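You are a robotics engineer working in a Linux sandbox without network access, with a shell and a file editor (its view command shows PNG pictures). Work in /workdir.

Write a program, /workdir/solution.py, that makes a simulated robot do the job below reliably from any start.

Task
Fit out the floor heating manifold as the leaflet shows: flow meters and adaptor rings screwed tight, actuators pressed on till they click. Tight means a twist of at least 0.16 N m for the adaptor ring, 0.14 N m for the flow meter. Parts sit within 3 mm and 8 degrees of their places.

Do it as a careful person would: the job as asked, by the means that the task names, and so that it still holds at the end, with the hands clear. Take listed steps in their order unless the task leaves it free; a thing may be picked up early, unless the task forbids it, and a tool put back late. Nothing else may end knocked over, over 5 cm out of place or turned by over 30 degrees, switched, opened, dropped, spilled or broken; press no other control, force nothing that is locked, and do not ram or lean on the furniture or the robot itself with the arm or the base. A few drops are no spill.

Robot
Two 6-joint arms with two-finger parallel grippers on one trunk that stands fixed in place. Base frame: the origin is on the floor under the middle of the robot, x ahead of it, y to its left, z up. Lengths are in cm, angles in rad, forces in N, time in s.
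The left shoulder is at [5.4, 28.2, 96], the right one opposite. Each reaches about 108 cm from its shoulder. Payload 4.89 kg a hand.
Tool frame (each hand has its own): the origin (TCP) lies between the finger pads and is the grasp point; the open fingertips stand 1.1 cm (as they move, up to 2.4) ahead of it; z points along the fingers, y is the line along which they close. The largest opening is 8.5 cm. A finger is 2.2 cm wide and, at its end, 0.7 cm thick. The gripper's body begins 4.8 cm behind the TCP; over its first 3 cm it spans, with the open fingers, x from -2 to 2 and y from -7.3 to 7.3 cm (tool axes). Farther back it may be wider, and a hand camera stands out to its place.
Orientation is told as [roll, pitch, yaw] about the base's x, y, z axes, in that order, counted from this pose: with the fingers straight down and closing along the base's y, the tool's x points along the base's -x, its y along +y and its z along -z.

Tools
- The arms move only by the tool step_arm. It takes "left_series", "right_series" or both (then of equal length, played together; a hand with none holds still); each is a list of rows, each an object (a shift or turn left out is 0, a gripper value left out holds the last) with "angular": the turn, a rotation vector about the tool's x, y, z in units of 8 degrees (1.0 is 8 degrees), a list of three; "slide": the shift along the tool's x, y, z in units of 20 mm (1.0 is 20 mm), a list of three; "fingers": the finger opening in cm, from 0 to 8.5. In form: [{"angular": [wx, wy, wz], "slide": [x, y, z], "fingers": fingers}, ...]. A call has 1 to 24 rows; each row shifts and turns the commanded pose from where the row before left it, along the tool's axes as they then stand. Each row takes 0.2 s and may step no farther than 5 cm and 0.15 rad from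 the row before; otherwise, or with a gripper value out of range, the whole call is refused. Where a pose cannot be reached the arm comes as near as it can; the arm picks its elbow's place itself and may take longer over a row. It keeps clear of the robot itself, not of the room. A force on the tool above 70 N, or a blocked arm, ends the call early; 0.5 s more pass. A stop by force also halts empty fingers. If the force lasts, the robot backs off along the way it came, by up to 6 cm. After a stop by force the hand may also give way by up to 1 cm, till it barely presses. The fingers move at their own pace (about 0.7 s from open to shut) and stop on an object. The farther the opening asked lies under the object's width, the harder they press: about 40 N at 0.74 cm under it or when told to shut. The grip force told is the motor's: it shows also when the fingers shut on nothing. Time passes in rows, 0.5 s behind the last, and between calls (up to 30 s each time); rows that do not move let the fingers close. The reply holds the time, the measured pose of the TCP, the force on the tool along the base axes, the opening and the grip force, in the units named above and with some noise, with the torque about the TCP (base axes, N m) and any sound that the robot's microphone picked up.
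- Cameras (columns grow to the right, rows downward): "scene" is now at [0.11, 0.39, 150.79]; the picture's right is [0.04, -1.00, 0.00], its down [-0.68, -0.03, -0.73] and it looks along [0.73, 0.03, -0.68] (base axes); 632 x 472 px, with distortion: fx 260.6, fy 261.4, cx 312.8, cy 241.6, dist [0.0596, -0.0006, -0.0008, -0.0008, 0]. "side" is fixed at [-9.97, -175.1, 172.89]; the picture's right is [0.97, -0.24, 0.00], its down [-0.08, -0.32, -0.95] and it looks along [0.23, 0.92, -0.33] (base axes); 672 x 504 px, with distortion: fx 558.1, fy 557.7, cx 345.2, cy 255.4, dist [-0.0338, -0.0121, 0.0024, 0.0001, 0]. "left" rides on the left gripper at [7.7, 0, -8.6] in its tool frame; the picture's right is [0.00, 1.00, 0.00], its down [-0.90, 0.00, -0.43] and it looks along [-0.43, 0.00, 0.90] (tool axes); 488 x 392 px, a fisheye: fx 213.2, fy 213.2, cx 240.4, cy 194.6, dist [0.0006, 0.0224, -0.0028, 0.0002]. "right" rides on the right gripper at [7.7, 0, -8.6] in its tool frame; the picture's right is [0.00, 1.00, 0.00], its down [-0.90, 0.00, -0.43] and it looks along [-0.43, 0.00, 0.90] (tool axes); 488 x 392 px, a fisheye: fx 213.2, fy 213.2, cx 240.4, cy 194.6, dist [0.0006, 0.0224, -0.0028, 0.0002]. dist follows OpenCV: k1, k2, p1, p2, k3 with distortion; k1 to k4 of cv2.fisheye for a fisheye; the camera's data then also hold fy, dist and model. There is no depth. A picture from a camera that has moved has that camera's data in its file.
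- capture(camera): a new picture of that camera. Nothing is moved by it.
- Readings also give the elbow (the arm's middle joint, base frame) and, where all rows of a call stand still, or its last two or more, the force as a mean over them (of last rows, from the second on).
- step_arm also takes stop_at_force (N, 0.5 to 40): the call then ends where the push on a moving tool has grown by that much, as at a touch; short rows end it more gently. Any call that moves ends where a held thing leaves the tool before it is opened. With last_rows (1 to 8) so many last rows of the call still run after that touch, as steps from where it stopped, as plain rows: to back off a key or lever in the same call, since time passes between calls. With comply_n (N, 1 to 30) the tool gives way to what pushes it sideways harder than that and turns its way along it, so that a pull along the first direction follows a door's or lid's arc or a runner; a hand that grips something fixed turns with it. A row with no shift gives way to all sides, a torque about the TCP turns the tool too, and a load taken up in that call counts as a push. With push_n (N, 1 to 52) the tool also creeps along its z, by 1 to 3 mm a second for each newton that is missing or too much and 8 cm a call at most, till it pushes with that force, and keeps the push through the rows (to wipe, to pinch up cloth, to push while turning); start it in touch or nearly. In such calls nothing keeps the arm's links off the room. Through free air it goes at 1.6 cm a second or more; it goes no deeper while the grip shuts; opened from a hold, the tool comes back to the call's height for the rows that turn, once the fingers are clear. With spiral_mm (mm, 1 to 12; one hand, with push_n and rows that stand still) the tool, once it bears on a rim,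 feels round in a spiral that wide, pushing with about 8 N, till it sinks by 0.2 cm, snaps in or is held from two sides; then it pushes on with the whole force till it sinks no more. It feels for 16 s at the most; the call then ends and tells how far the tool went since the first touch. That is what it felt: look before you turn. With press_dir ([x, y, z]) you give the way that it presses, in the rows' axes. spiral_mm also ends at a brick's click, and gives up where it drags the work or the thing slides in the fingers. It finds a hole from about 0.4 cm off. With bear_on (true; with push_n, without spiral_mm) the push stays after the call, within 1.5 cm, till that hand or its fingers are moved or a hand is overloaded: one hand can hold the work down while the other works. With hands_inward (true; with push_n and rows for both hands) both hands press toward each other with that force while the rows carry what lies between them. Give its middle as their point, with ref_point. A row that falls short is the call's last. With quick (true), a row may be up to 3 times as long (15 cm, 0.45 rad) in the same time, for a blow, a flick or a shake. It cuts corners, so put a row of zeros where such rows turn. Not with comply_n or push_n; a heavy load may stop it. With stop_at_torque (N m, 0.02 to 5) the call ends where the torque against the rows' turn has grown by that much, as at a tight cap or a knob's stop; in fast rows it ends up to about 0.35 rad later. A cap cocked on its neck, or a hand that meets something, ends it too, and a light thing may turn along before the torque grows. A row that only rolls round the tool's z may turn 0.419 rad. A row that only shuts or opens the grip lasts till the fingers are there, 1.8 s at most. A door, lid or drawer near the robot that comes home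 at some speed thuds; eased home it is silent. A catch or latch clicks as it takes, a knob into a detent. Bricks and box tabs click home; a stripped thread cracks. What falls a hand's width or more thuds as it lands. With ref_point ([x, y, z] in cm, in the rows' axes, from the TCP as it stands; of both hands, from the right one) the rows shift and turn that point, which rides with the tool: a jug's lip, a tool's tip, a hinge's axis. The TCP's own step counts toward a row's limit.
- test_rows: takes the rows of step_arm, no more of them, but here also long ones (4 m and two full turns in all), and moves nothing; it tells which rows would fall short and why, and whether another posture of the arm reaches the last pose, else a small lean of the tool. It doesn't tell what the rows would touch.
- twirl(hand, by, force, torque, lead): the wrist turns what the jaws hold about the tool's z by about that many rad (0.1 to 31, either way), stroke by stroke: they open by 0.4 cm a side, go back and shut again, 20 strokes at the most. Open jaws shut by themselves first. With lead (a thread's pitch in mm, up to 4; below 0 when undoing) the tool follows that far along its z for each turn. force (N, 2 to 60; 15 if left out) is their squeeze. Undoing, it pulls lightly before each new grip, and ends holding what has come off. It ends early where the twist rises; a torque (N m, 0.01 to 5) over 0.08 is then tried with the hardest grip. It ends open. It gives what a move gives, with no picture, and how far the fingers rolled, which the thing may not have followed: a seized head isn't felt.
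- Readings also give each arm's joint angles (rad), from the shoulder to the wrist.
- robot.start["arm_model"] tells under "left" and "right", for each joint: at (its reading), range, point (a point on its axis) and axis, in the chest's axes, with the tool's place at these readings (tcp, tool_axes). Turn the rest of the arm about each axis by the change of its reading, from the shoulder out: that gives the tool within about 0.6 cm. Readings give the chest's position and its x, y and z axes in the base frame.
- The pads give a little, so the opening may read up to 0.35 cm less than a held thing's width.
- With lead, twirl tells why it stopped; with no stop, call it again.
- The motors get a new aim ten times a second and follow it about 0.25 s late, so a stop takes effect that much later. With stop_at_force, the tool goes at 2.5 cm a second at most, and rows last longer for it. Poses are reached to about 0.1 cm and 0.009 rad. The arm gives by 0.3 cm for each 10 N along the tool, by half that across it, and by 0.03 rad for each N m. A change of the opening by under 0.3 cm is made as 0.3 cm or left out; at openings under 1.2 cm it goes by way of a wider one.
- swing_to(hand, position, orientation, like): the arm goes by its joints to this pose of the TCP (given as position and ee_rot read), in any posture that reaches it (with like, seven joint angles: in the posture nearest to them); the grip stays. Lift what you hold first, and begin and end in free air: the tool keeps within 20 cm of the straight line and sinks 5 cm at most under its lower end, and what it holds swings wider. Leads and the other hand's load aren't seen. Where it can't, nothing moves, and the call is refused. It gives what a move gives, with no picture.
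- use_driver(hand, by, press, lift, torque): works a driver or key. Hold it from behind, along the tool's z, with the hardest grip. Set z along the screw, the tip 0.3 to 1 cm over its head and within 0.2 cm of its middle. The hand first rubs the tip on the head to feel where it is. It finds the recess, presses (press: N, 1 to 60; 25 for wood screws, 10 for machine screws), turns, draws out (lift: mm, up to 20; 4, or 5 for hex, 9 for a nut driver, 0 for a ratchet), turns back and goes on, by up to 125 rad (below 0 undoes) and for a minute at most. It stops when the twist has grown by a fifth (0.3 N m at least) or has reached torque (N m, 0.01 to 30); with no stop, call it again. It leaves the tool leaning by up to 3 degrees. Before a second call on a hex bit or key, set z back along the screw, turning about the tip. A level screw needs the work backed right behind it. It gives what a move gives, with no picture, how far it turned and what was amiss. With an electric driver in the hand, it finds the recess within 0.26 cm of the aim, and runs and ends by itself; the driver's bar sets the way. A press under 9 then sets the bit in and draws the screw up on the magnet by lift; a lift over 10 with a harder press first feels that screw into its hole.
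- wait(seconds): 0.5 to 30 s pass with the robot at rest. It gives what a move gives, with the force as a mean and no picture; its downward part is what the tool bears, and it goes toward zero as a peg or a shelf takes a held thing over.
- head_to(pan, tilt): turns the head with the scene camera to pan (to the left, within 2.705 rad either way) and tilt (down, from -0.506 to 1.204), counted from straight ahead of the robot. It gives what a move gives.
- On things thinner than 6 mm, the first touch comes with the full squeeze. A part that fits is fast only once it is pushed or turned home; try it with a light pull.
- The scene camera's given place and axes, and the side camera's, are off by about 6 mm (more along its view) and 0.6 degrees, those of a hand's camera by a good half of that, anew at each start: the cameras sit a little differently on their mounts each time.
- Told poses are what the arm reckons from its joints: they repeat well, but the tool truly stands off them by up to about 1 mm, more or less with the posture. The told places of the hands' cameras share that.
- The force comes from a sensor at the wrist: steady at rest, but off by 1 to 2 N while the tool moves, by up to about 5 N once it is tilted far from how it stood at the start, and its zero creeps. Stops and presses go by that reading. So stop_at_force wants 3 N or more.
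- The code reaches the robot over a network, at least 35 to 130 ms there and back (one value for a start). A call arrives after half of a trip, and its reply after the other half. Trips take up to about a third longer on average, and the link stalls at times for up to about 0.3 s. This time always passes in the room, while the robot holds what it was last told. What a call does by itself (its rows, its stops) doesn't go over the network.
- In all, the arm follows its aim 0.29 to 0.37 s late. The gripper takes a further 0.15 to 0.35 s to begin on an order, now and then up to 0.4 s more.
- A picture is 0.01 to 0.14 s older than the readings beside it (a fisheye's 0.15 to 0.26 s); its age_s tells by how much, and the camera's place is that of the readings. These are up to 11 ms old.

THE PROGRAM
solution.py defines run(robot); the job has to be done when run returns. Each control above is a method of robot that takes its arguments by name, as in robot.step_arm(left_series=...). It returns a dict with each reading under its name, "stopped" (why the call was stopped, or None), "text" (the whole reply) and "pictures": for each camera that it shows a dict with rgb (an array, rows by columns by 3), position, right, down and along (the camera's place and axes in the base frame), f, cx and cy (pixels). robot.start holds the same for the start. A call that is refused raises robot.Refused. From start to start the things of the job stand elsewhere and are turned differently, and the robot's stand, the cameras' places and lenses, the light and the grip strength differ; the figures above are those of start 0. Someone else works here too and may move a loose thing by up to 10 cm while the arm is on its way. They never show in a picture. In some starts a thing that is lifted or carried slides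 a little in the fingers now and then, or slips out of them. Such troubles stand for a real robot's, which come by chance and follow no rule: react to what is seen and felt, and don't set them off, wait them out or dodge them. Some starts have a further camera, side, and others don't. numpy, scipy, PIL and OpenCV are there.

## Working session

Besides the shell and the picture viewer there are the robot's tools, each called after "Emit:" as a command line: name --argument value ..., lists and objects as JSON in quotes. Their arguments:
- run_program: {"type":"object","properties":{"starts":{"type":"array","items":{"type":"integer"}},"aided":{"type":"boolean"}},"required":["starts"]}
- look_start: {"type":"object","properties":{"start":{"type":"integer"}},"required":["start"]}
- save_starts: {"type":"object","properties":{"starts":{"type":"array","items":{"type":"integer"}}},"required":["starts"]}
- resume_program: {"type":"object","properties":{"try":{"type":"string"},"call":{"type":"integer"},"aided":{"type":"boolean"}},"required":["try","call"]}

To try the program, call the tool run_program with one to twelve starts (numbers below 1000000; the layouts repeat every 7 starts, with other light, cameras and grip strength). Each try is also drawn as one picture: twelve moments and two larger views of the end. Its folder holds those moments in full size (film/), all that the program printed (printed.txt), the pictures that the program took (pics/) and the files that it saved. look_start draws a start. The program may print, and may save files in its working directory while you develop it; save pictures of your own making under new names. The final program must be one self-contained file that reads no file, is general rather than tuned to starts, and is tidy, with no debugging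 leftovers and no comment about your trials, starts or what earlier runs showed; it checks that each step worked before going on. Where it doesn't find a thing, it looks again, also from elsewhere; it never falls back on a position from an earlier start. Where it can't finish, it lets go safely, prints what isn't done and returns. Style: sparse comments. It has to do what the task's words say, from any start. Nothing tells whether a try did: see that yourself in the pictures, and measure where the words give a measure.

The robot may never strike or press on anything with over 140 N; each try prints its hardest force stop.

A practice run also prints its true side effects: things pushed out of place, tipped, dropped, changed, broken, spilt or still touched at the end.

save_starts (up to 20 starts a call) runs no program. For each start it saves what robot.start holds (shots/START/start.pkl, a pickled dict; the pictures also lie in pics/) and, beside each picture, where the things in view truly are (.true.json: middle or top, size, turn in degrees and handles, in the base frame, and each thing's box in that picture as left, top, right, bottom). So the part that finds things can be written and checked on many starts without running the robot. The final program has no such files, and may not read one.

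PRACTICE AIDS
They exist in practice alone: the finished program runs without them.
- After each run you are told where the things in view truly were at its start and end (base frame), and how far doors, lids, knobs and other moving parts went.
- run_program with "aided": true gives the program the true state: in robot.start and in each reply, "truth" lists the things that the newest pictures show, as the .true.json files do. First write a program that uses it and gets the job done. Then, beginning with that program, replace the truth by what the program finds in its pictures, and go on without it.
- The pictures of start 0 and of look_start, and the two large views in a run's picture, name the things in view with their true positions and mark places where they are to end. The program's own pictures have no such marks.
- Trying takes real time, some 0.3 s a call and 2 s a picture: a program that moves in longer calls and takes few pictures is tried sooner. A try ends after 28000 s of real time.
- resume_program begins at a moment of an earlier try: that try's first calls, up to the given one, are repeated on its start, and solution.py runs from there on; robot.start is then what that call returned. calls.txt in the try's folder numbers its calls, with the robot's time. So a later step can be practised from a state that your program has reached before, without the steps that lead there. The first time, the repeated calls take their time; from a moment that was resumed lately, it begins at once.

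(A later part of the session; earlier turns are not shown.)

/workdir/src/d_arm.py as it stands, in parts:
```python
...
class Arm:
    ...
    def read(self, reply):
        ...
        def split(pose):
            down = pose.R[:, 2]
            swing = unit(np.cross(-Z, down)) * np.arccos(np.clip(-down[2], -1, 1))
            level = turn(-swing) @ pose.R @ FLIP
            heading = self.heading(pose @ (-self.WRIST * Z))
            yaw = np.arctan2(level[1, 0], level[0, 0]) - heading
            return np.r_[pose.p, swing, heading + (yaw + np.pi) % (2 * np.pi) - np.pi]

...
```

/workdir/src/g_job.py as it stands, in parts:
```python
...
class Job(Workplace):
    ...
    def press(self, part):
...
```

View /tmp/l7.png

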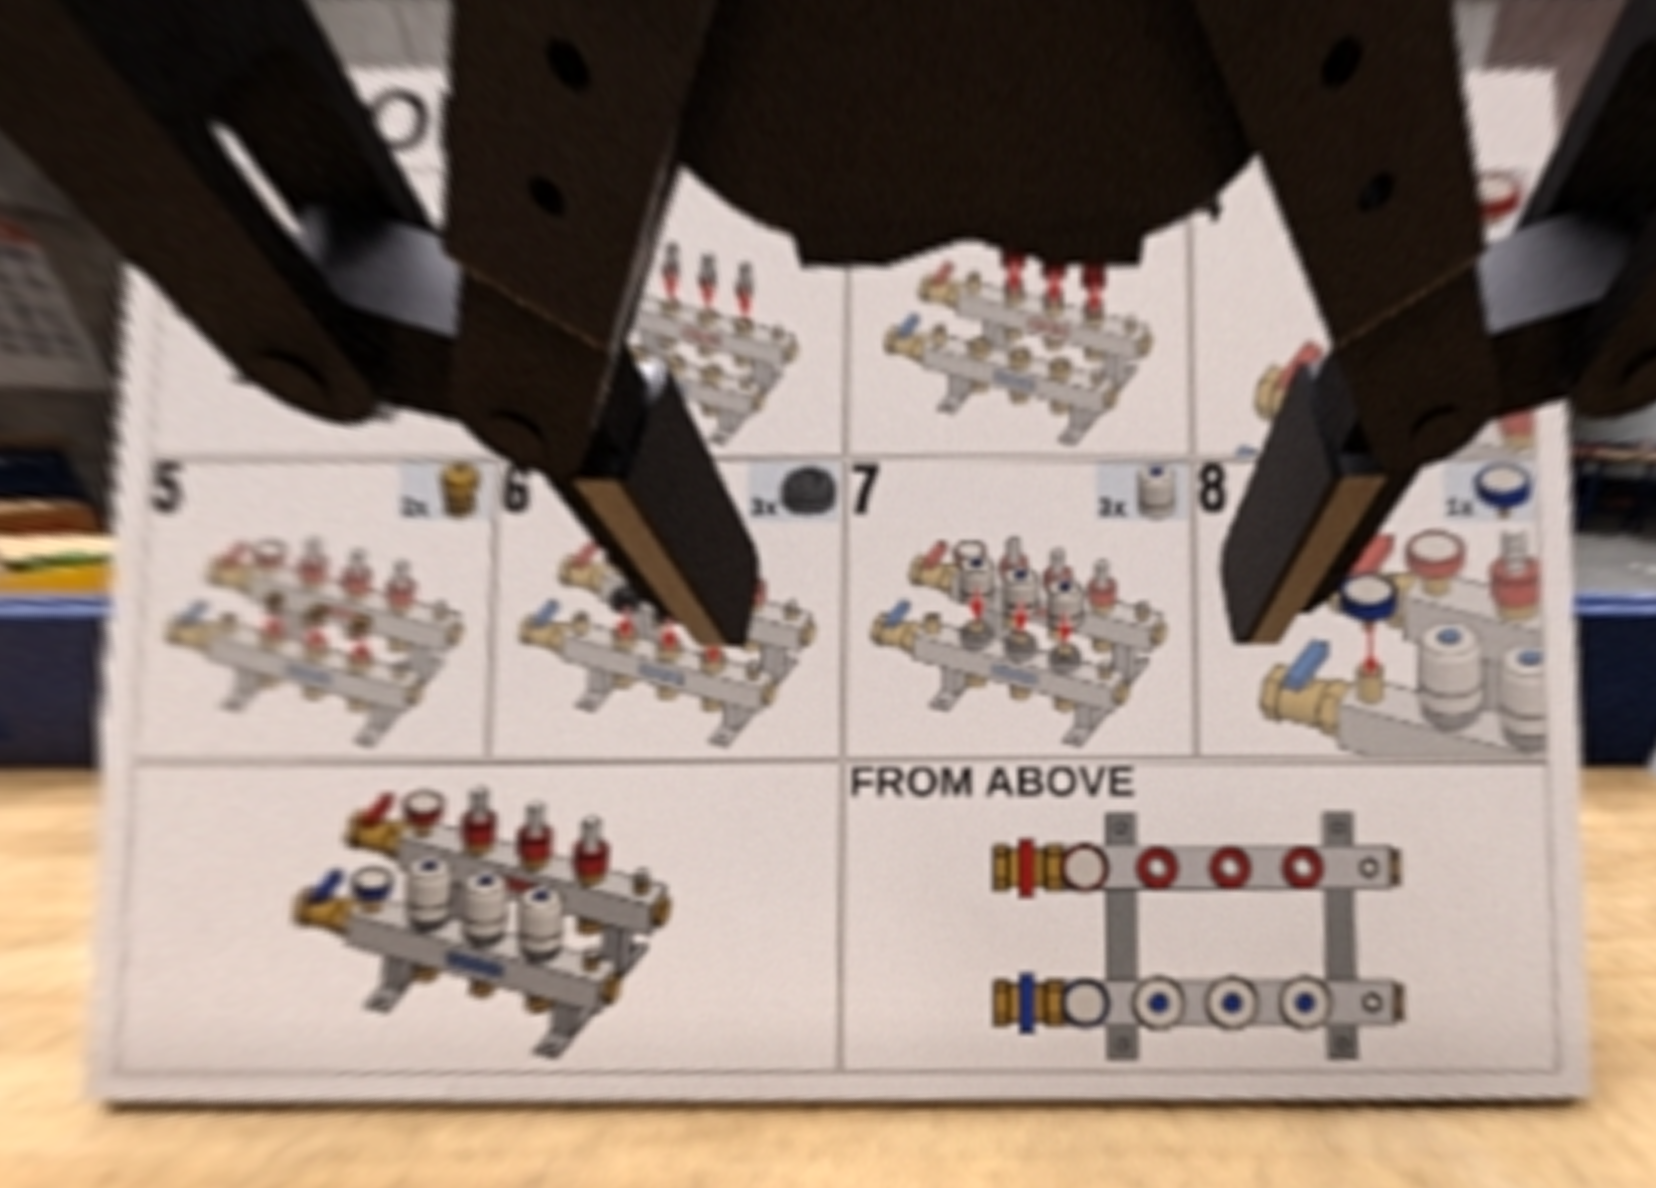

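View /tmp/l9.png

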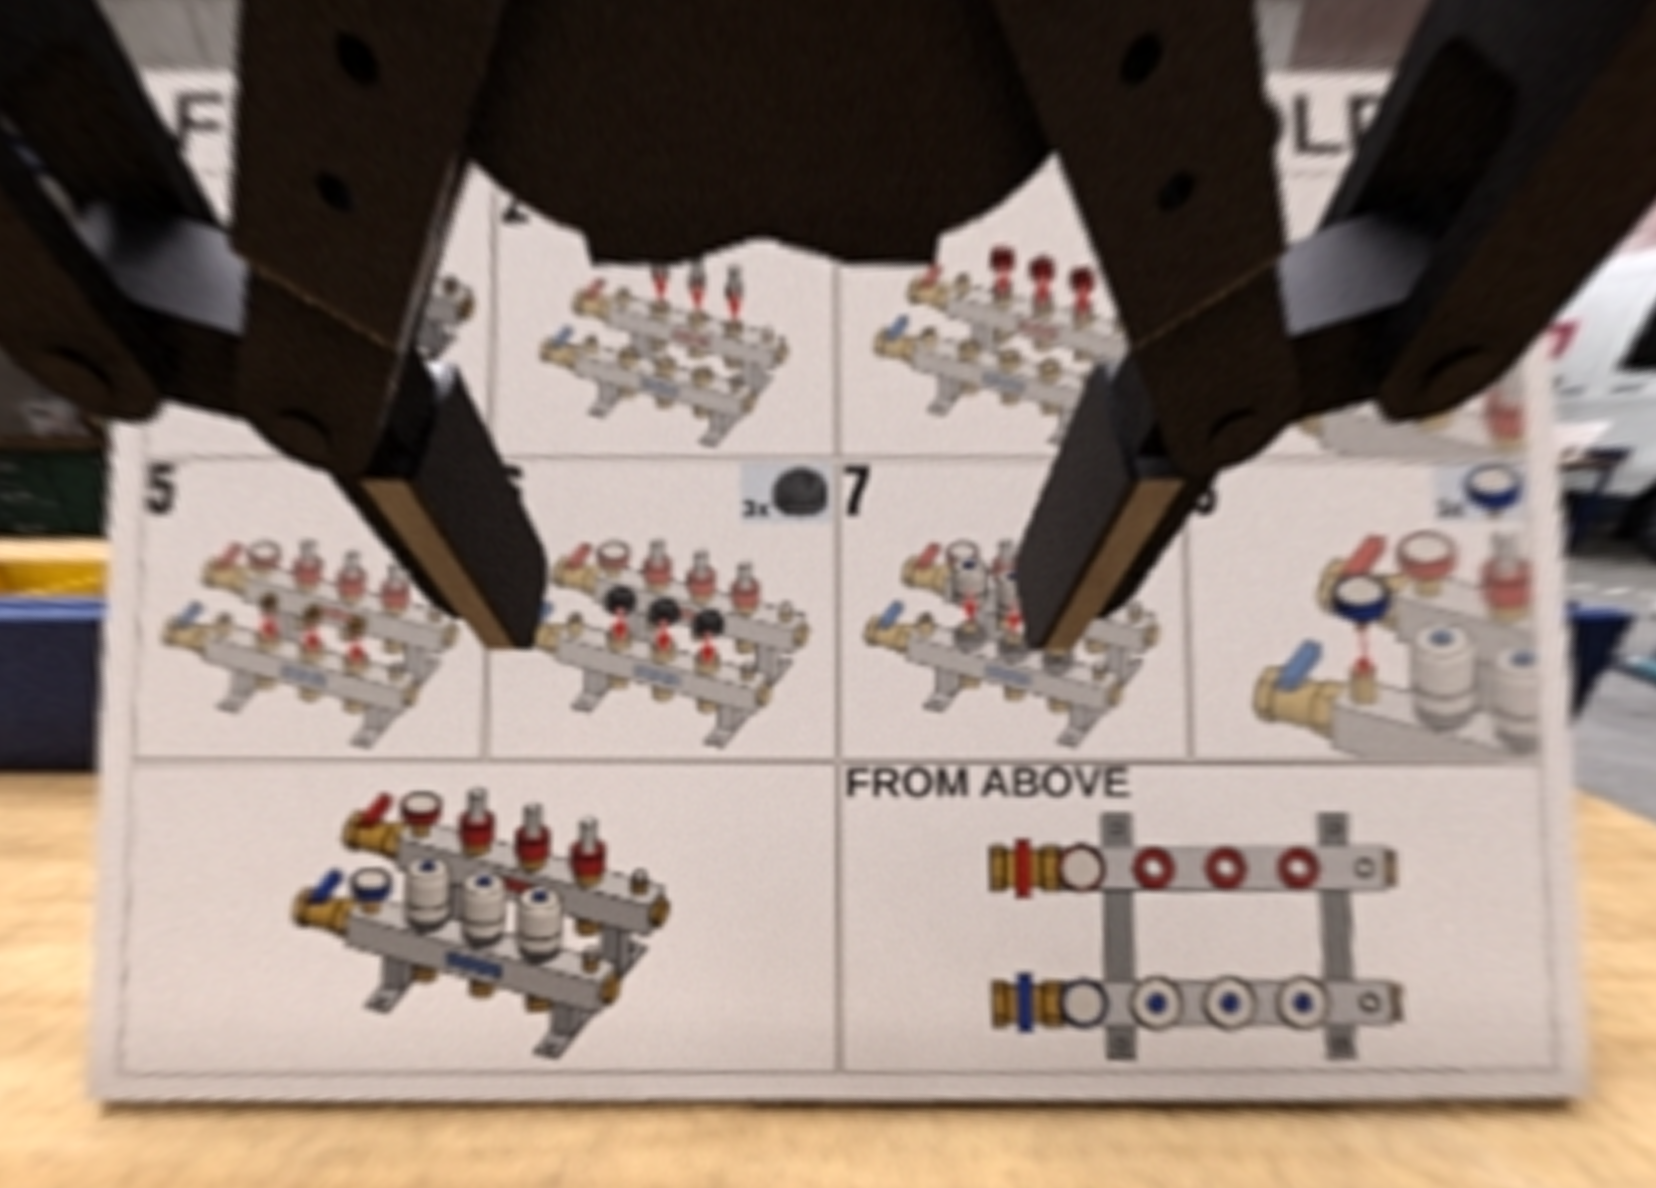

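Emit:
run_program --starts '[7,10,19,3,24,25,26,27]' --aided true

```text
start 7: the program ran to its end; ended at 1395 s after 562 calls; force stops 0; side effects: none; picture: runs/016_start7/film.png
truly, at the start (base frame, cm): valve insert middle [72.6, 37.0, 75.5], turned -69.0 degrees; locking collar middle [80.4, -22.7, 75.1], turned -83.0 degrees; valve insert middle [64.1, 27.3, 75.5], turned -83.0 degrees; locking collar middle [73.1, -26.3, 75.1], turned -100.0 degrees; valve insert middle [73.1, 10.7, 75.5], turned -54.0 degrees; locking collar middle [68.3, -33.7, 75.1], turned -51.0 degrees; red thermometer middle [92.7, -26.7, 76.2], turned -101.0 degrees; blue thermometer middle [94.0, -19.9, 76.2], turned -101.0 degrees; adaptor ring middle [73.2, 43.7, 74.9], turned -122.0 degrees; zone actuator middle [94.7, 29.6, 76.6], turned -71.0 degrees; flow meter middle [99.8, -18.9, 78.8], turned -101.0 degrees; adaptor ring middle [72.0, 26.7, 74.9], turned -103.0 degrees; zone actuator middle [90.1, 36.6, 76.6], turned -111.0 degrees; flow meter middle [98.8, -24.3, 78.8], turned -101.0 degrees; adaptor ring middle [81.3, 19.7, 74.9], turned -63.0 degrees; zone actuator middle [86.3, 29.2, 76.6], turned -91.0 degrees
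truly, at the end (base frame, cm): valve insert middle [79.5, 4.5, 83.5], turned -99.0 degrees; locking collar middle [90.5, 4.5, 86.4], turned -32.0 degrees; valve insert middle [79.5, -1.6, 83.5], turned -104.0 degrees; locking collar middle [90.6, -7.5, 86.4], turned -70.0 degrees; valve insert middle [79.5, -7.5, 83.5], turned -64.0 degrees; locking collar middle [90.5, -1.5, 86.4], turned -2.0 degrees; red thermometer middle [90.5, 10.4, 85.8], turned -110.0 degrees; blue thermometer middle [79.5, 10.4, 83.8], turned -10.0 degrees; adaptor ring middle [79.5, -1.5, 83.4], turned -161.0 degrees; zone actuator middle [79.5, 4.5, 86.2], turned -110.0 degrees; flow meter middle [90.5, 4.5, 87.4], turned -61.0 degrees; adaptor ring middle [79.5, -7.5, 83.4], turned -126.0 degrees; zone actuator middle [79.5, -1.5, 86.2], turned -161.0 degrees; flow meter middle [90.5, -1.5, 87.4], turned -80.0 degrees; adaptor ring middle [79.5, 4.5, 83.4], turned -152.0 degrees; zone actuator middle [79.5, -7.5, 86.2], turned -121.0 degrees

start 10: the program ran to its end; ended at 1365 s after 551 calls; force stops 0; side effects: none; picture: runs/016_start10/film.png
truly, at the start (base frame, cm): valve insert middle [67.7, 36.3, 75.5], turned -84.0 degrees; locking collar middle [84.7, -17.8, 75.1], turned -74.0 degrees; valve insert middle [72.3, 31.0, 75.5], turned -107.0 degrees; locking collar middle [76.4, -18.4, 75.1], turned -87.0 degrees; valve insert middle [68.0, 11.5, 75.5], turned -105.0 degrees; locking collar middle [73.9, -23.4, 75.1], turned -88.0 degrees; red thermometer middle [87.4, -36.0, 76.2], turned -94.0 degrees; blue thermometer middle [87.8, -29.0, 76.2], turned -94.0 degrees; adaptor ring middle [82.3, 42.9, 74.9], turned -63.0 degrees; zone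 actuator middle [99.6, 29.5, 76.6], turned -102.0 degrees; flow meter middle [93.4, -27.4, 78.8], turned -94.0 degrees; adaptor ring middle [78.0, 34.8, 74.9], turned -73.0 degrees; zone actuator middle [86.5, 34.1, 76.6], turned -91.0 degrees; flow meter middle [93.1, -32.8, 78.8], turned -94.0 degrees; adaptor ring middle [72.2, 17.7, 74.9], turned -66.0 degrees; zone actuator middle [88.9, 24.1, 76.6], turned -52.0 degrees
truly, at the end (base frame, cm): locking collar middle [90.5, 4.4, 86.4], turned -94.0 degrees; locking collar middle [90.6, -1.6, 86.4], turned -43.0 degrees; locking collar middle [90.6, -7.6, 86.4], turned -58.0 degrees; red thermometer middle [90.5, 10.4, 85.8], turned -93.0 degrees; blue thermometer middle [79.5, 10.4, 83.8], turned -33.0 degrees; adaptor ring middle [79.5, -7.5, 83.4], turned -99.0 degrees; zone actuator middle [79.5, 4.5, 86.2], turned -142.0 degrees; flow meter middle [90.5, -7.5, 87.4], turned -53.0 degrees; adaptor ring middle [79.5, 4.5, 83.4], turned -66.0 degrees; zone actuator middle [79.5, -7.5, 86.2], turned -120.0 degrees; flow meter middle [90.5, 4.5, 87.4], turned -44.0 degrees; adaptor ring middle [79.5, -1.5, 83.4], turned -83.0 degrees; zone actuator middle [79.5, -1.5, 86.2], turned -62.0 degrees; flow meter middle [90.5, -1.5, 87.4], turned -70.0 degrees

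start 19: the program ran to its end; ended at 1411 s after 553 calls; force stops 0; side effects: none; picture: runs/016_start19/film.png
truly, at the start (base frame, cm): valve insert middle [74.2, 13.0, 75.5], turned -112.0 degrees; locking collar middle [77.7, -38.4, 75.1], turned -87.0 degrees; locking collar middle [65.3, -40.1, 75.1], turned -74.0 degrees; valve insert middle [67.5, 3.0, 75.5], turned -60.0 degrees; locking collar middle [78.9, -59.3, 75.1], turned -98.0 degrees; red thermometer middle [88.1, -47.8, 76.2], turned -71.0 degrees; blue thermometer middle [85.8, -41.1, 76.2], turned -71.0 degrees; adaptor ring middle [67.7, 15.4, 74.9], turned -62.0 degrees; zone actuator middle [90.0, 21.7, 76.6], turned -72.0 degrees; flow meter middle [90.3, -37.5, 78.8], turned -71.0 degrees; adaptor ring middle [86.2, 10.5, 74.9], turned -93.0 degrees; zone actuator middle [97.3, 13.9, 76.6], turned -64.0 degrees; flow meter middle [92.1, -42.7, 78.8], turned -71.0 degrees; adaptor ring middle [74.7, 7.5, 74.9], turned -100.0 degrees; zone actuator middle [90.7, 1.2, 76.6], turned -97.0 degrees; flow meter middle [93.9, -47.9, 78.8], turned -71.0 degrees
truly, at the end (base frame, cm): locking collar middle [90.5, -15.6, 86.4], turned -108.0 degrees; valve insert middle [79.5, -15.5, 83.5], turned -160.0 degrees; locking collar middle [90.6, -27.6, 86.4], turned -33.0 degrees; valve insert middle [79.5, -21.5, 83.5], turned -80.0 degrees; locking collar middle [90.6, -21.6, 86.4], turned -47.0 degrees; red thermometer middle [90.5, -9.6, 85.8], turned -21.0 degrees; blue thermometer middle [79.5, -9.5, 83.8], turned -11.0 degrees; adaptor ring middle [79.5, -21.5, 83.4], turned -82.0 degrees; zone actuator middle [79.5, -21.5, 86.2], turned -111.0 degrees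; flow meter middle [90.5, -15.5, 87.4], turned -178.0 degrees; adaptor ring middle [79.5, -15.5, 83.4], turned -113.0 degrees; zone actuator middle [79.5, -27.5, 86.2], turned -92.0 degrees; flow meter middle [90.5, -21.5, 87.4], turned -21.0 degrees; adaptor ring middle [79.5, -27.5, 83.4], turned -128.0 degrees; zone actuator middle [79.5, -15.5, 86.2], turned -66.0 degrees; flow meter middle [90.5, -27.5, 87.4], turned -51.0 degrees

start 3: the program ran to its end; ended at 1577 s after 649 calls; force stops 0; side effects: none; picture: runs/016_start3/film.png
truly, at the start (base frame, cm): valve insert middle [67.7, 36.3, 75.5], turned -84.0 degrees; locking collar middle [84.7, -17.8, 75.1], turned -74.0 degrees; valve insert middle [72.3, 31.0, 75.5], turned -107.0 degrees; locking collar middle [76.4, -18.4, 75.1], turned -87.0 degrees; valve insert middle [68.0, 11.5, 75.5], turned -105.0 degrees; locking collar middle [73.9, -23.4, 75.1], turned -88.0 degrees; red thermometer middle [87.4, -36.0, 76.2], turned -94.0 degrees; blue thermometer middle [87.8, -29.0, 76.2], turned -94.0 degrees; adaptor ring middle [82.3, 42.9, 74.9], turned -63.0 degrees; zone actuator middle [99.6, 29.5, 76.6], turned -102.0 degrees; flow meter middle [93.4, -27.4, 78.8], turned -94.0 degrees; adaptor ring middle [78.0, 34.8, 74.9], turned -73.0 degrees; zone actuator middle [86.5, 34.1, 76.6], turned -91.0 degrees; flow meter middle [93.1, -32.8, 78.8], turned -94.0 degrees; adaptor ring middle [72.2, 17.7, 74.9], turned -66.0 degrees; zone actuator middle [88.9, 24.1, 76.6], turned -52.0 degrees
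truly, at the end (base frame, cm): valve insert middle [79.5, 4.5, 83.5], turned -114.0 degrees; locking collar middle [90.5, 4.5, 86.4], turned -94.0 degrees; valve insert middle [79.5, -1.6, 83.5], turned -128.0 degrees; locking collar middle [90.5, -1.6, 86.4], turned -57.0 degrees; valve insert middle [79.5, -7.5, 83.5], turned -115.0 degrees; locking collar middle [90.6, -7.6, 86.4], turned -58.0 degrees; red thermometer middle [90.5, 10.4, 85.8], turned -94.0 degrees; blue thermometer middle [79.5, 10.5, 83.8], turned -33.0 degrees; adaptor ring middle [79.5, -7.5, 83.4], turned -102.0 degrees; zone actuator middle [79.5, 4.5, 86.2], turned -142.0 degrees; flow meter middle [90.5, 4.5, 87.4], turned -40.0 degrees; adaptor ring middle [79.5, 4.5, 83.4], turned -93.0 degrees; zone actuator middle [79.5, -7.5, 86.2], turned -120.0 degrees; flow meter middle [90.5, -1.5, 87.4], turned -73.0 degrees; adaptor ring middle [79.5, -1.5, 83.4], turned -94.0 degrees; zone actuator middle [79.5, -1.5, 86.2], turned -62.0 degrees
Trouble: the flow meter slipped out of the fingers.
Trouble: the flow meter slipped out of the fingers.
Trouble: the fingers missed the adaptor ring.

start 24: the program ran to its end; ended at 1649 s after 665 calls; force stops 0; side effects: none; picture: runs/016_start24/film.png
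truly, at the start (base frame, cm): valve insert middle [67.7, 36.3, 75.5], turned -84.0 degrees; locking collar middle [84.7, -17.8, 75.1], turned -74.0 degrees; valve insert middle [72.3, 31.0, 75.5], turned -107.0 degrees; locking collar middle [76.4, -18.4, 75.1], turned -87.0 degrees; valve insert middle [68.0, 11.5, 75.5], turned -105.0 degrees; locking collar middle [73.9, -23.4, 75.1], turned -88.0 degrees; red thermometer middle [87.4, -36.0, 76.2], turned -94.0 degrees; blue thermometer middle [87.8, -29.0, 76.2], turned -94.0 degrees; adaptor ring middle [82.3, 42.9, 74.9], turned -63.0 degrees; zone actuator middle [99.6, 29.5, 76.6], turned -102.0 degrees; flow meter middle [93.4, -27.4, 78.8], turned -94.0 degrees; adaptor ring middle [78.0, 34.8, 74.9], turned -73.0 degrees; zone actuator middle [86.5, 34.1, 76.6], turned -91.0 degrees; flow meter middle [93.1, -32.8, 78.8], turned -94.0 degrees; adaptor ring middle [72.2, 17.7, 74.9], turned -66.0 degrees; zone actuator middle [88.9, 24.1, 76.6], turned -52.0 degrees
truly, at the end (base frame, cm): locking collar middle [90.5, 4.4, 86.4], turned -93.0 degrees; locking collar middle [90.5, -1.6, 86.4], turned -47.0 degrees; valve insert middle [79.5, -7.6, 83.5], turned -115.0 degrees; locking collar middle [90.4, -7.5, 86.4], turned -68.0 degrees; red thermometer middle [90.5, 10.4, 85.8], turned -94.0 degrees; blue thermometer middle [79.5, 10.4, 83.8], turned -33.0 degrees; adaptor ring middle [79.5, -1.5, 83.4], turned -103.0 degrees; zone actuator middle [79.5, -1.5, 86.2], turned -142.0 degrees; flow meter middle [90.5, -7.5, 87.4], turned -54.0 degrees; adaptor ring middle [79.5, 4.5, 83.4], turned -93.0 degrees; zone actuator middle [79.5, -7.5, 86.2], turned -121.0 degrees; flow meter middle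 [90.5, 4.5, 87.4], turned -43.0 degrees; adaptor ring middle [79.5, -7.5, 83.4], turned -87.0 degrees; zone actuator middle [79.5, 4.5, 86.2], turned -173.0 degrees; flow meter middle [90.5, -1.5, 87.4], turned -73.0 degrees
Trouble: the valve insert slipped out of the fingers.
Trouble: the actuator is no longer where it was.
Trouble: the actuator slipped out of the fingers.

start 25: the program ran to its end; ended at 1324 s after 545 calls; force stops 0; side effects: none; picture: runs/016_start25/film.png
truly, at the start (base frame, cm): valve insert middle [73.7, 26.2, 75.5], turned -115.0 degrees; locking collar middle [64.7, -31.8, 75.1], turned -82.0 degrees; valve insert middle [74.8, 19.1, 75.5], turned -84.0 degrees; locking collar middle [77.5, -27.6, 75.1], turned -64.0 degrees; locking collar middle [79.9, -35.6, 75.1], turned -102.0 degrees; red thermometer middle [91.3, -41.3, 76.2], turned -95.0 degrees; blue thermometer middle [91.9, -34.3, 76.2], turned -95.0 degrees; adaptor ring middle [87.4, 20.7, 74.9], turned -79.0 degrees; zone actuator middle [88.2, 30.2, 76.6], turned -79.0 degrees; flow meter middle [97.5, -32.8, 78.8], turned -95.0 degrees; adaptor ring middle [74.0, 9.6, 74.9], turned -111.0 degrees; zone actuator middle [98.4, 18.9, 76.6], turned -118.0 degrees; flow meter middle [97.1, -38.3, 78.8], turned -95.0 degrees; adaptor ring middle [82.0, 9.7, 74.9], turned -115.0 degrees; zone actuator middle [88.6, 10.3, 76.6], turned -93.0 degrees; flow meter middle [96.6, -43.8, 78.8], turned -95.0 degrees
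truly, at the end (base frame, cm): locking collar middle [90.6, -17.5, 86.4], turned -52.0 degrees; locking collar middle [90.5, -5.6, 86.4], turned -74.0 degrees; locking collar middle [90.6, -11.6, 86.4], turned -52.0 degrees; red thermometer middle [90.5, 0.4, 85.8], turned -36.0 degrees; blue thermometer middle [79.5, 0.4, 83.8], turned -35.0 degrees; adaptor ring middle [79.5, -11.5, 83.4], turned -99.0 degrees; zone actuator middle [79.5, -17.5, 86.2], turned -109.0 degrees; flow meter middle [90.5, -5.5, 87.4], turned -55.0 degrees; adaptor ring middle [79.5, -17.5, 83.4], turned -94.0 degrees; zone actuator middle [79.5, -11.5, 86.2], turned -149.0 degrees; flow meter middle [90.5, -11.5, 87.4], turned -85.0 degrees; adaptor ring middle [79.5, -5.5, 83.4], turned -126.0 degrees; zone actuator middle [79.5, -5.5, 86.2], turned -73.0 degrees; flow meter middle [90.5, -17.5, 87.4], turned -115.0 degrees

start 26: the program ran to its end; ended at 1382 s after 537 calls; force stops 0; side effects: none; picture: runs/016_start26/film.png
truly, at the start (base frame, cm): valve insert middle [74.2, 13.0, 75.5], turned -112.0 degrees; locking collar middle [77.7, -38.4, 75.1], turned -87.0 degrees; valve insert middle [82.4, -3.2, 75.5], turned -56.0 degrees; locking collar middle [65.3, -40.1, 75.1], turned -74.0 degrees; valve insert middle [67.5, 3.0, 75.5], turned -60.0 degrees; locking collar middle [78.9, -59.3, 75.1], turned -98.0 degrees; red thermometer middle [88.1, -47.8, 76.2], turned -71.0 degrees; blue thermometer middle [85.8, -41.1, 76.2], turned -71.0 degrees; adaptor ring middle [67.7, 15.4, 74.9], turned -62.0 degrees; zone actuator middle [90.0, 21.7, 76.6], turned -72.0 degrees; flow meter middle [90.3, -37.5, 78.8], turned -71.0 degrees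; adaptor ring middle [86.2, 10.5, 74.9], turned -93.0 degrees; zone actuator middle [97.3, 13.9, 76.6], turned -64.0 degrees; flow meter middle [92.1, -42.7, 78.8], turned -71.0 degrees; adaptor ring middle [74.7, 7.5, 74.9], turned -100.0 degrees; zone actuator middle [90.7, 1.2, 76.6], turned -97.0 degrees
truly, at the end (base frame, cm): valve insert middle [79.5, -27.5, 83.5], turned -142.0 degrees; locking collar middle [90.5, -15.6, 86.4], turned -107.0 degrees; valve insert middle [79.5, -15.5, 83.5], turned -156.0 degrees; locking collar middle [90.5, -27.5, 86.4], turned -33.0 degrees; valve insert middle [79.5, -21.5, 83.5], turned -80.0 degrees; locking collar middle [90.5, -21.6, 86.4], turned -48.0 degrees; red thermometer middle [90.5, -9.6, 85.8], turned -21.0 degrees; blue thermometer middle [79.5, -9.6, 83.8], turned -11.0 degrees; adaptor ring middle [79.5, -21.5, 83.4], turned -82.0 degrees; zone actuator middle [79.5, -21.5, 86.2], turned -111.0 degrees; flow meter middle [90.5, -15.5, 87.4], turned 179.0 degrees; adaptor ring middle [79.5, -15.5, 83.4], turned -114.0 degrees; zone actuator middle [79.5, -27.5, 86.2], turned -94.0 degrees; flow meter middle [90.5, -21.5, 87.4], turned -21.0 degrees; adaptor ring middle [79.5, -27.5, 83.4], turned -130.0 degrees; zone actuator middle [79.5, -15.5, 86.2], turned -67.0 degrees

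start 27: the program ran to its end; ended at 1326 s after 546 calls; force stops 0; side effects: none; picture: runs/016_start27/film.png
truly, at the start (base frame, cm): valve insert middle [65.4, 31.7, 75.5], turned -105.0 degrees; locking collar middle [67.7, -10.9, 75.1], turned -98.0 degrees; valve insert middle [67.2, 16.9, 75.5], turned -56.0 degrees; locking collar middle [69.7, -17.8, 75.1], turned -70.0 degrees; valve insert middle [74.4, 17.9, 75.5], turned -64.0 degrees; locking collar middle [80.5, -22.6, 75.1], turned -66.0 degrees; red thermometer middle [90.3, -25.6, 76.2], turned -127.0 degrees; blue thermometer middle [94.4, -20.0, 76.2], turned -127.0 degrees; adaptor ring middle [74.0, 43.7, 74.9], turned -67.0 degrees; zone actuator middle [89.3, 39.9, 76.6], turned -98.0 degrees; flow meter middle [100.0, -21.7, 78.8], turned -127.0 degrees; adaptor ring middle [76.1, 32.2, 74.9], turned -85.0 degrees; zone actuator middle [88.6, 33.2, 76.6], turned -112.0 degrees; flow meter middle [96.8, -26.1, 78.8], turned -127.0 degrees; adaptor ring middle [69.7, 24.0, 74.9], turned -76.0 degrees; zone actuator middle [97.3, 26.8, 76.6], turned -69.0 degrees
truly, at the end (base frame, cm): locking collar middle [90.5, -1.5, 86.4], turned -68.0 degrees; locking collar middle [90.6, -7.5, 86.4], turned -50.0 degrees; locking collar middle [90.5, 4.4, 86.4], turned -16.0 degrees; red thermometer middle [90.5, 10.4, 85.8], turned -144.0 degrees; blue thermometer middle [79.5, 10.5, 83.8], turned -46.0 degrees; adaptor ring middle [79.5, -7.5, 83.4], turned -121.0 degrees; zone actuator middle [79.5, -1.5, 86.2], turned -149.0 degrees; flow meter middle [90.5, 4.5, 87.4], turned -77.0 degrees; adaptor ring middle [79.5, -1.5, 83.4], turned -117.0 degrees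; zone actuator middle [79.5, -7.5, 86.2], turned -142.0 degrees; flow meter middle [90.5, -1.5, 87.4], turned -86.0 degrees; adaptor ring middle [79.5, 4.5, 83.4], turned -87.0 degrees; zone actuator middle [79.5, 4.5, 86.2], turned -109.0 degrees; flow meter middle [90.5, -7.5, 87.4], turned -117.0 degrees
```

```bash
cd /workdir; for s in 3 24; do echo == $s; grep -n -B3 -A9 TROUBLE runs/016_start$s/notes.txt | grep -v "stroke \|twists" | cut -c1-210; done
```

```text
== 3
22-  89.2 #43 p22 locate flow meter 0.96 [0.1 0.  0. ]
23-  94.8 #45 p22 at grip [ 0.06  0.03 -0.03] [0.2 0.1 0.8]
24-  97.7 #47 p22     [reply] stopped in row 4 (right hand): the held thing left the tool; the commanded pose is now the measured one 
25:  97.7 #47 p22 TROUBLE the flow meter slipped out of the fingers
26- 100.3 #49 p22     [reply] stopped in row 3 (right hand): the force on the tool changed by as much as was asked; the commanded pose now l 
27- 123.1 #68 p32 missing flow meter
28- 123.1 #68 p32 candidates [0.76 0.76 0.77 0.82 0.82]
29- 163.0 #75 p35 examined [ 92.78 -38.3   78.73] [0.38 0.56 0.56 1.  ] [1.52 0.   0.   0.  ] flow meter [ 92.75 -38.28  75.53] [0. 0. 1.]
30- 163.0 #75 p35 found flow meter [ 92.75 -38.28  75.53] 1.0
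31- 163.0 #75 p35 plan flow meter right 0.25 tilt 0.18 1.0
32- 170.4 #77 p36 locate flow meter 0.93 [0.1 0.  0. ]
33- 175.8 #79 p36 at grip [0.03 0.05 0.07] [-0.3 -0.8  0.3]
34- 182.6 #83 p37 hold -0.1 0.53
--
76- 488.2 #205 p43 plan flow meter right 0.54 tilt 0.36 1.0
77- 496.7 #208 p44 locate flow meter 1.08 [-0.1 -0.1  0. ]
78- 502.1 #210 p44 at grip [ 0.05 -0.05 -0.08] [ 0.1 -1.2  1.5]
79: 505.4 #212 p44 TROUBLE the flow meter slipped out of the fingers
80- 508.6 #214 p44     [reply] stopped in row 6 (right hand): the force on the tool changed by as much as was asked; the commanded pose now l 
81- 531.6 #233 p54 missing flow meter
82- 531.6 #233 p54 candidates [0.69 0.69 0.77 0.83 0.83]
83- 570.3 #239 p57 examined [ 93.7  -27.32  78.73] [0.42 0.54 0.54 1.01] [1.52 0.   0.   0.  ] flow meter [ 93.55 -27.36  75.53] [0. 0. 1.]
84- 570.3 #239 p57 found flow meter [ 93.55 -27.36  75.53] 1.01
85- 570.3 #239 p57 plan flow meter right 0.44 tilt 0.36 1.0
86- 575.9 #241 p58 locate flow meter 1.12 [0.1 0.  0. ]
87- 581.3 #243 p58 at grip [ 0.    0.01 -0.11] [ 0.2 -0.6  1.2]
88- 588.9 #247 p59 hold -0.55 0.61
--
166- 928.1 #397 p82 plan adaptor ring left 0.07 tilt 0.06 1.0
167- 930.6 #399 p83 locate adaptor ring 1.09 [0.2 0.  0. ]
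168- 937.4 #401 p83 at grip [ 0.05  0.02 -0.07] [ 0.3  1.2 -0.4]
169: 939.1 #402 p83 TROUBLE the fingers missed the adaptor ring
170- 964.4 #423 p93 missing adaptor ring
171- 964.4 #423 p93 candidates [0.5  1.05 1.1  1.17 1.17]
172- 997.1 #429 p96 examined [75.5  24.2  74.88] [0.47 0.51 0.71 1.17] [1.59 1.6  3.14 0.  ] adaptor ring [75.56 24.38 73.93] [0. 0. 1.]
173- 997.1 #429 p96 found adaptor ring [75.56 24.38 73.93] 1.17
174- 997.1 #429 p96 plan adaptor ring left 0.07 tilt 0.06 1.0
175-1002.3 #431 p97 locate adaptor ring 1.11 [0.3 0.  0. ]
176-1009.1 #433 p97 at grip [-0.02  0.01  0.02] [ 0.3  0.5 -1.1]
177-1016.8 #437 p98 hold 0.05 0.59
178-1016.8 #437 p98 socket [-0.04 -0.  ] 0.74
== 24
130- 729.3 #306 p49 locate valve insert 0.77 [-0.1  0.   0. ]
131- 735.6 #308 p49 at grip [-0.02  0.08 -0.  ] [0.5 0.4 1. ]
132- 738.4 #310 p49     [reply] stopped in row 4 (left hand): the held thing left the tool; the commanded pose is now the measured one 
133: 738.4 #310 p49 TROUBLE the valve insert slipped out of the fingers
134- 762.9 #330 p59 missing valve insert
135- 762.9 #330 p59 candidates [0.43 0.44 0.51 0.68 0.7 ]
136- 795.0 #336 p62 examined [73.02 28.18 74.96] [0.77 0.78 1.02 1.04] [1.51 1.52 1.44 1.48] valve insert [72.74 29.66 74.81] [ 0.29 -0.95  0.09]
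137- 795.0 #336 p62 found valve insert [72.74 29.66 74.81] 1.04
138- 795.0 #336 p62 plan valve insert left 0.01 tilt 0.0 1.0
139- 800.0 #338 p63 locate valve insert 0.84 [-0.1  0.1  0. ]
140- 806.2 #340 p63 at grip [0.04 0.01 0.01] [-0.2  0.3  0.7]
141- 812.8 #344 p64 hold 0.0 0.67
142- 812.8 #344 p64 socket [-0.    0.01] 0.83
--
232-1362.9 #550 p88 plan actuator left 0.19 tilt 0.0 1.0
233-1370.6 #553 p89 locate actuator 0.09 [0. 1. 0.]
234-1382.9 #558 p91 locate actuator 0.07 [ 0.2 -0.5  0. ]
235:1382.9 #558 p91 TROUBLE the actuator is no longer where it was
236-1406.9 #577 p101 missing actuator
237-1406.9 #577 p101 candidates [0.44 0.5  0.69 1.22 1.29]
238-1446.4 #583 p104 examined [94.   20.7  76.57] [0.42 0.42 0.75 1.3 ] [1.63 1.57 3.14 0.  ] actuator [93.9  20.69 73.98] [0. 0. 1.]
239-1446.4 #583 p104 found actuator [93.9  20.69 73.98] 1.3
240-1446.4 #583 p104 plan actuator left 0.28 tilt 0.24 1.0
241-1452.7 #585 p105 locate actuator 1.12 [-0.1  0.   0. ]
242-1458.5 #587 p105 at grip [-0.01 -0.03 -0.01] [0.4 1.6 1.4]
243-1466.0 #591 p106 hold 0.0 0.6
244-1466.0 #591 p106 socket [-0.   -0.01] 0.72
--
254-1487.8 #602 p109 locate actuator 1.11 [0.  0.1 0. ]
255-1493.7 #604 p109 at grip [-0.06  0.01  0.02] [-0.4  0.6  1.3]
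256-1499.2 #607 p109     [reply] stopped in row 5 (left hand): the held thing left the tool; the commanded pose is now the measured one heard: thud
257:1499.2 #607 p109 TROUBLE the actuator slipped out of the fingers
258-1524.7 #627 p119 missing actuator
259-1524.7 #627 p119 candidates [0.47 0.48 0.68 1.1  1.12]
260-1561.3 #633 p122 examined [98.4  21.   76.57] [0.46 0.45 0.69 1.24] [1.52 1.56 3.14 0.  ] actuator [98.31 21.1  73.98] [0. 0. 1.]
261-1561.3 #633 p122 found actuator [98.31 21.1  73.98] 1.24
262-1561.3 #633 p122 plan actuator left 0.3 tilt 0.24 1.0
263-1566.9 #635 p123 locate actuator 1.12 [0. 0. 0.]
264-1572.8 #637 p123 at grip [-0.03  0.    0.07] [1.  2.2 0.3]
265-1579.6 #641 p124 hold 0.0 0.6
266-1579.6 #641 p124 socket [-0.03  0.  ] 0.71
```

```bash
cd /workdir; cat > dev/stats.py <<'E'
import sys,glob,re,numpy as np
np.set_printoptions(suppress=True,linewidth=200,precision=2)
def nums(s): return [float(x) for x in re.findall(r'-?\d+\.?\d*(?:e-?\d+)?',s)]
for pat in sys.argv[1:]:
  for d in sorted(glob.glob('/workdir/runs/%s*'%pat)):
    L=open(d+'/notes.txt').read().split('\n')
    fin=[];last=None;ver=[];loc=[];hold=[];sock=[];cal=[];sp=0;found=[];exam=0;press=[]
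    for l in L:
        w=l.split()
        if len(w)<4: continue
        k=w[3]; rest=l.split(k,1)[1]
        if k=='twists': last=max(nums(rest))
        if k=='verify':
            v=nums(rest.split('TRUE')[0]); ver.append(v[:2])
            if last is not None: fin.append(last)
            last=None
        if k=='locate': loc.append(nums(rest)[0])
        if k=='hold': hold.append(nums(rest))
        if k=='socket': sock.append(nums(rest))
        if k=='calibrated': cal.append(nums(rest)[3])
        if k=='spiral': sp+=1
        if k=='examined': exam+=1
        if k=='manifold': man=nums(rest)[0]
        if k=='found': found.append(nums(rest)[-1])
        if k=='press': press.append(rest.split()[-1][0])
    ver,hold,sock=map(np.array,(ver,hold,sock))
    print(d.split('/')[-1],'man',man,'cal',cal,'found',min(found),'exam',exam,'loc',np.sort(loc)[:2],'hold',hold[:,1].min(),np.abs(hold[:,0]).max(),'sock',sock[:,2].min(),np.abs(sock[:,:2]).max(),'ver',ver[:,1].min(),ver[:,0].max(),'spiral',sp,'tw',np.array(fin),''.join(press),'cpu',L[-2].split()[-1])
E
python dev/stats.py 016
```

```text
016_start10 man 0.62 cal [0.8, 0.77] found 0.83 exam 1 loc [0.77 0.9 ] hold 0.57 0.25 sock 0.7 0.1 ver 0.72 0.3 spiral 0 tw [0.44 0.31 0.33 0.3  0.3  0.31] --- cpu 81.79
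016_start19 man 0.62 cal [0.82, 0.78] found 0.71 exam 2 loc [0.76 0.77] hold 0.49 0.35 sock 0.7 0.09 ver 0.93 0.4 spiral 0 tw [0.36 0.39 0.43 0.65 0.72 0.53] --- cpu 116.62
016_start24 man 0.59 cal [0.79, 0.79] found 0.75 exam 4 loc [0.07 0.09] hold 0.52 0.3 sock 0.71 0.08 ver 0.7 0.25 spiral 3 tw [0.52 0.61 0.54 0.73 0.59 0.3 ] --- cpu 136.47
016_start25 man 0.65 cal [0.81, 0.8] found 0.8 exam 0 loc [0.77 0.83] hold 0.55 0.35 sock 0.68 0.06 ver 0.88 0.25 spiral 0 tw [0.38 0.41 0.3  0.32 0.32 0.6 ] --- cpu 71.97
016_start26 man 0.65 cal [0.82, 0.78] found 0.75 exam 1 loc [0.85 0.89] hold 0.5 0.1 sock 0.72 0.06 ver 1.0 0.05 spiral 1 tw [0.35 0.34 0.34 0.34 0.79 0.37] --- cpu 84.48
016_start27 man 0.53 cal [0.81, 0.8] found 0.82 exam 0 loc [0.83 0.86] hold 0.55 0.15 sock 0.73 0.09 ver 0.75 0.25 spiral 0 tw [0.47 0.4  0.43 0.65 0.56 0.67] --- cpu 51.62
016_start3 man 0.63 cal [0.8, 0.81] found 0.8 exam 3 loc [0.79 0.8 ] hold 0.53 0.55 sock 0.69 0.18 ver 0.8 0.2 spiral 1 tw [0.63 0.6  0.59 0.34 0.32 0.31] --- cpu 135.11
016_start7 man 0.66 cal [0.8, 0.79] found 0.76 exam 2 loc [0.66 0.87] hold 0.54 0.2 sock 0.7 0.12 ver 0.73 0.2 spiral 3 tw [0.46 0.32 0.4  0.3  0.64 0.52] --- cpu 97.89
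```

```bash
cd /workdir; grep -il "crack" runs/*/notes.txt runs/*/printed.txt; grep -h "twists" runs/016_start{19,24,3,26}/notes.txt | cut -c1-130 | awk '{$2="";$3="";print}' | head -70; grep -h -A2 "verify 0.[234]" runs/016*/notes.txt | cut -c1-150 | grep verify
```

```text
239.9   twists [0. 0.2 0.23 0.24 0.22 0.29 0.23 0.36]
374.9   twists [0. 0.2 0.22 0.25 0.23 0.22 0.39]
520.1   twists [0. 0.18 0.2 0.2 0.24 0.23 0.26 0.43]
922.7   twists [0. 0.12 0.13 0.19 0.21 0.21 0.29 0.26 0.65]
1081.3   twists [0. 0.2 0.23 0.26 0.27 0.28 0.28 0.72]
1245.5   twists [0. 0.18 0.27 0.3 0.3 0.53]
232.4   twists [0. 0.21 0.24 0.27 0.25 0.52]
400.4   twists [0. 0.21 0.22 0.18 0.61]
571.3   twists [0. 0.14 0.19 0.22 0.21 0.23 0.54]
1027.9   twists [0. 0.2 0.23 0.27 0.28 0.3 0.73]
1175.1   twists [0. 0.18 0.16 0.19 0.25 0.26 0.26 0.59]
1318.8   twists [0. 0.19 0.24 0.26 0.3 0.3 0.3 ]
316.0   twists [0. 0.22 0.27 0.26 0.24 0.63]
484.3   twists [0. 0.15 0.11 0.21 0.2 0.19 0.6 ]
733.8   twists [0. 0.21 0.21 0.27 0.26 0.24 0.59]
1143.5   twists [0. 0.17 0.16 0.24 0.25 0.25 0.23 0.28 0.34]
1290.3   twists [0. 0.17 0.17 0.21 0.25 0.26 0.32]
1429.2   twists [0. 0.19 0.25 0.25 0.31]
216.6   twists [0. 0.17 0.19 0.22 0.21 0.22 0.35]
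352.5   twists [0. 0.15 0.19 0.24 0.21 0.22 0.34]
497.0   twists [0. 0.17 0.21 0.26 0.24 0.26 0.34]
913.8   twists [0. 0.19 0.21 0.25 0.29 0.28 0.26 0.2 0.34]
1062.0   twists [0. 0.2 0.22 0.26 0.26 0.29 0.3 0.79]
1214.0   twists [0. 0.21 0.23 0.26 0.3 0.3 0.37]
1063.0 #428 p65 verify 0.2 1.09 TRUE [-0.    0.04  0.07] tilt 0 yaw -83.0
1204.0 #478 p69 verify 0.3 1.11 TRUE [-0.01  0.04  0.07] tilt 0 yaw -66.0
1219.9 #484 p72 verify 0.05 1.1 TRUE [-0.01  0.04  0.07] tilt 0 yaw -66.0
1298.3 #520 p80 verify 0.2 1.18 TRUE [-0.    0.04  0.04] tilt 0 yaw -62.0
 243.3 #99 p28 verify 0.25 0.94 TRUE [-0.15 -9.94 -8.47] tilt 0 yaw -71.0
 926.1 #367 p65 verify 0.4 1.08 TRUE [0.05 0.06 0.18] tilt 0 yaw -128.0
 943.4 #373 p68 verify 0.05 1.01 TRUE [0.05 0.06 0.18] tilt 0 yaw -128.0
1084.7 #425 p72 verify 0.35 1.06 TRUE [0.05 0.06 0.18] tilt 0 yaw -82.0
1096.1 #431 p75 verify -0.0 1.13 TRUE [0.05 0.06 0.18] tilt 0 yaw -82.0
1031.4 #429 p76 verify 0.2 1.12 TRUE [-0.04  0.06  0.07] tilt 0 yaw -87.0
1178.6 #481 p80 verify 0.2 1.12 TRUE [-0.04  0.06  0.07] tilt 0 yaw -103.0
1322.8 #532 p84 verify 0.25 1.13 TRUE [-0.04  0.06  0.07] tilt 0 yaw -93.0
 555.2 #241 p36 verify 0.2 1.02 TRUE [0.09 0.04 0.03] tilt 0 yaw -52.0
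1166.0 #476 p66 verify 0.25 1.09 TRUE [-0.04  0.02  0.08] tilt 0 yaw -126.0
 594.2 #245 p36 verify 0.2 1.06 TRUE [ 0.05 -0.01  0.02] tilt 0 yaw -50.0
 892.3 #373 p58 verify 0.25 1.14 TRUE [-0.05  0.02  0.07] tilt 0 yaw -121.0
1035.4 #425 p62 verify 0.25 1.15 TRUE [-0.04  0.02  0.07] tilt 0 yaw -117.0
1147.4 #482 p100 verify 0.2 1.11 TRUE [-0.08  0.01  0.12] tilt 0 yaw -102.0
 641.0 #261 p42 verify 0.2 1.09 TRUE [0.09 0.03 0.13] tilt 0 yaw -70.0
 939.0 #388 p64 verify 0.2 1.02 TRUE [-0.01  0.01  0.18] tilt 0 yaw -126.0
1243.9 #494 p72 verify 0.2 1.06 TRUE [-0.02  0.01  0.18] tilt 0 yaw -152.0
```

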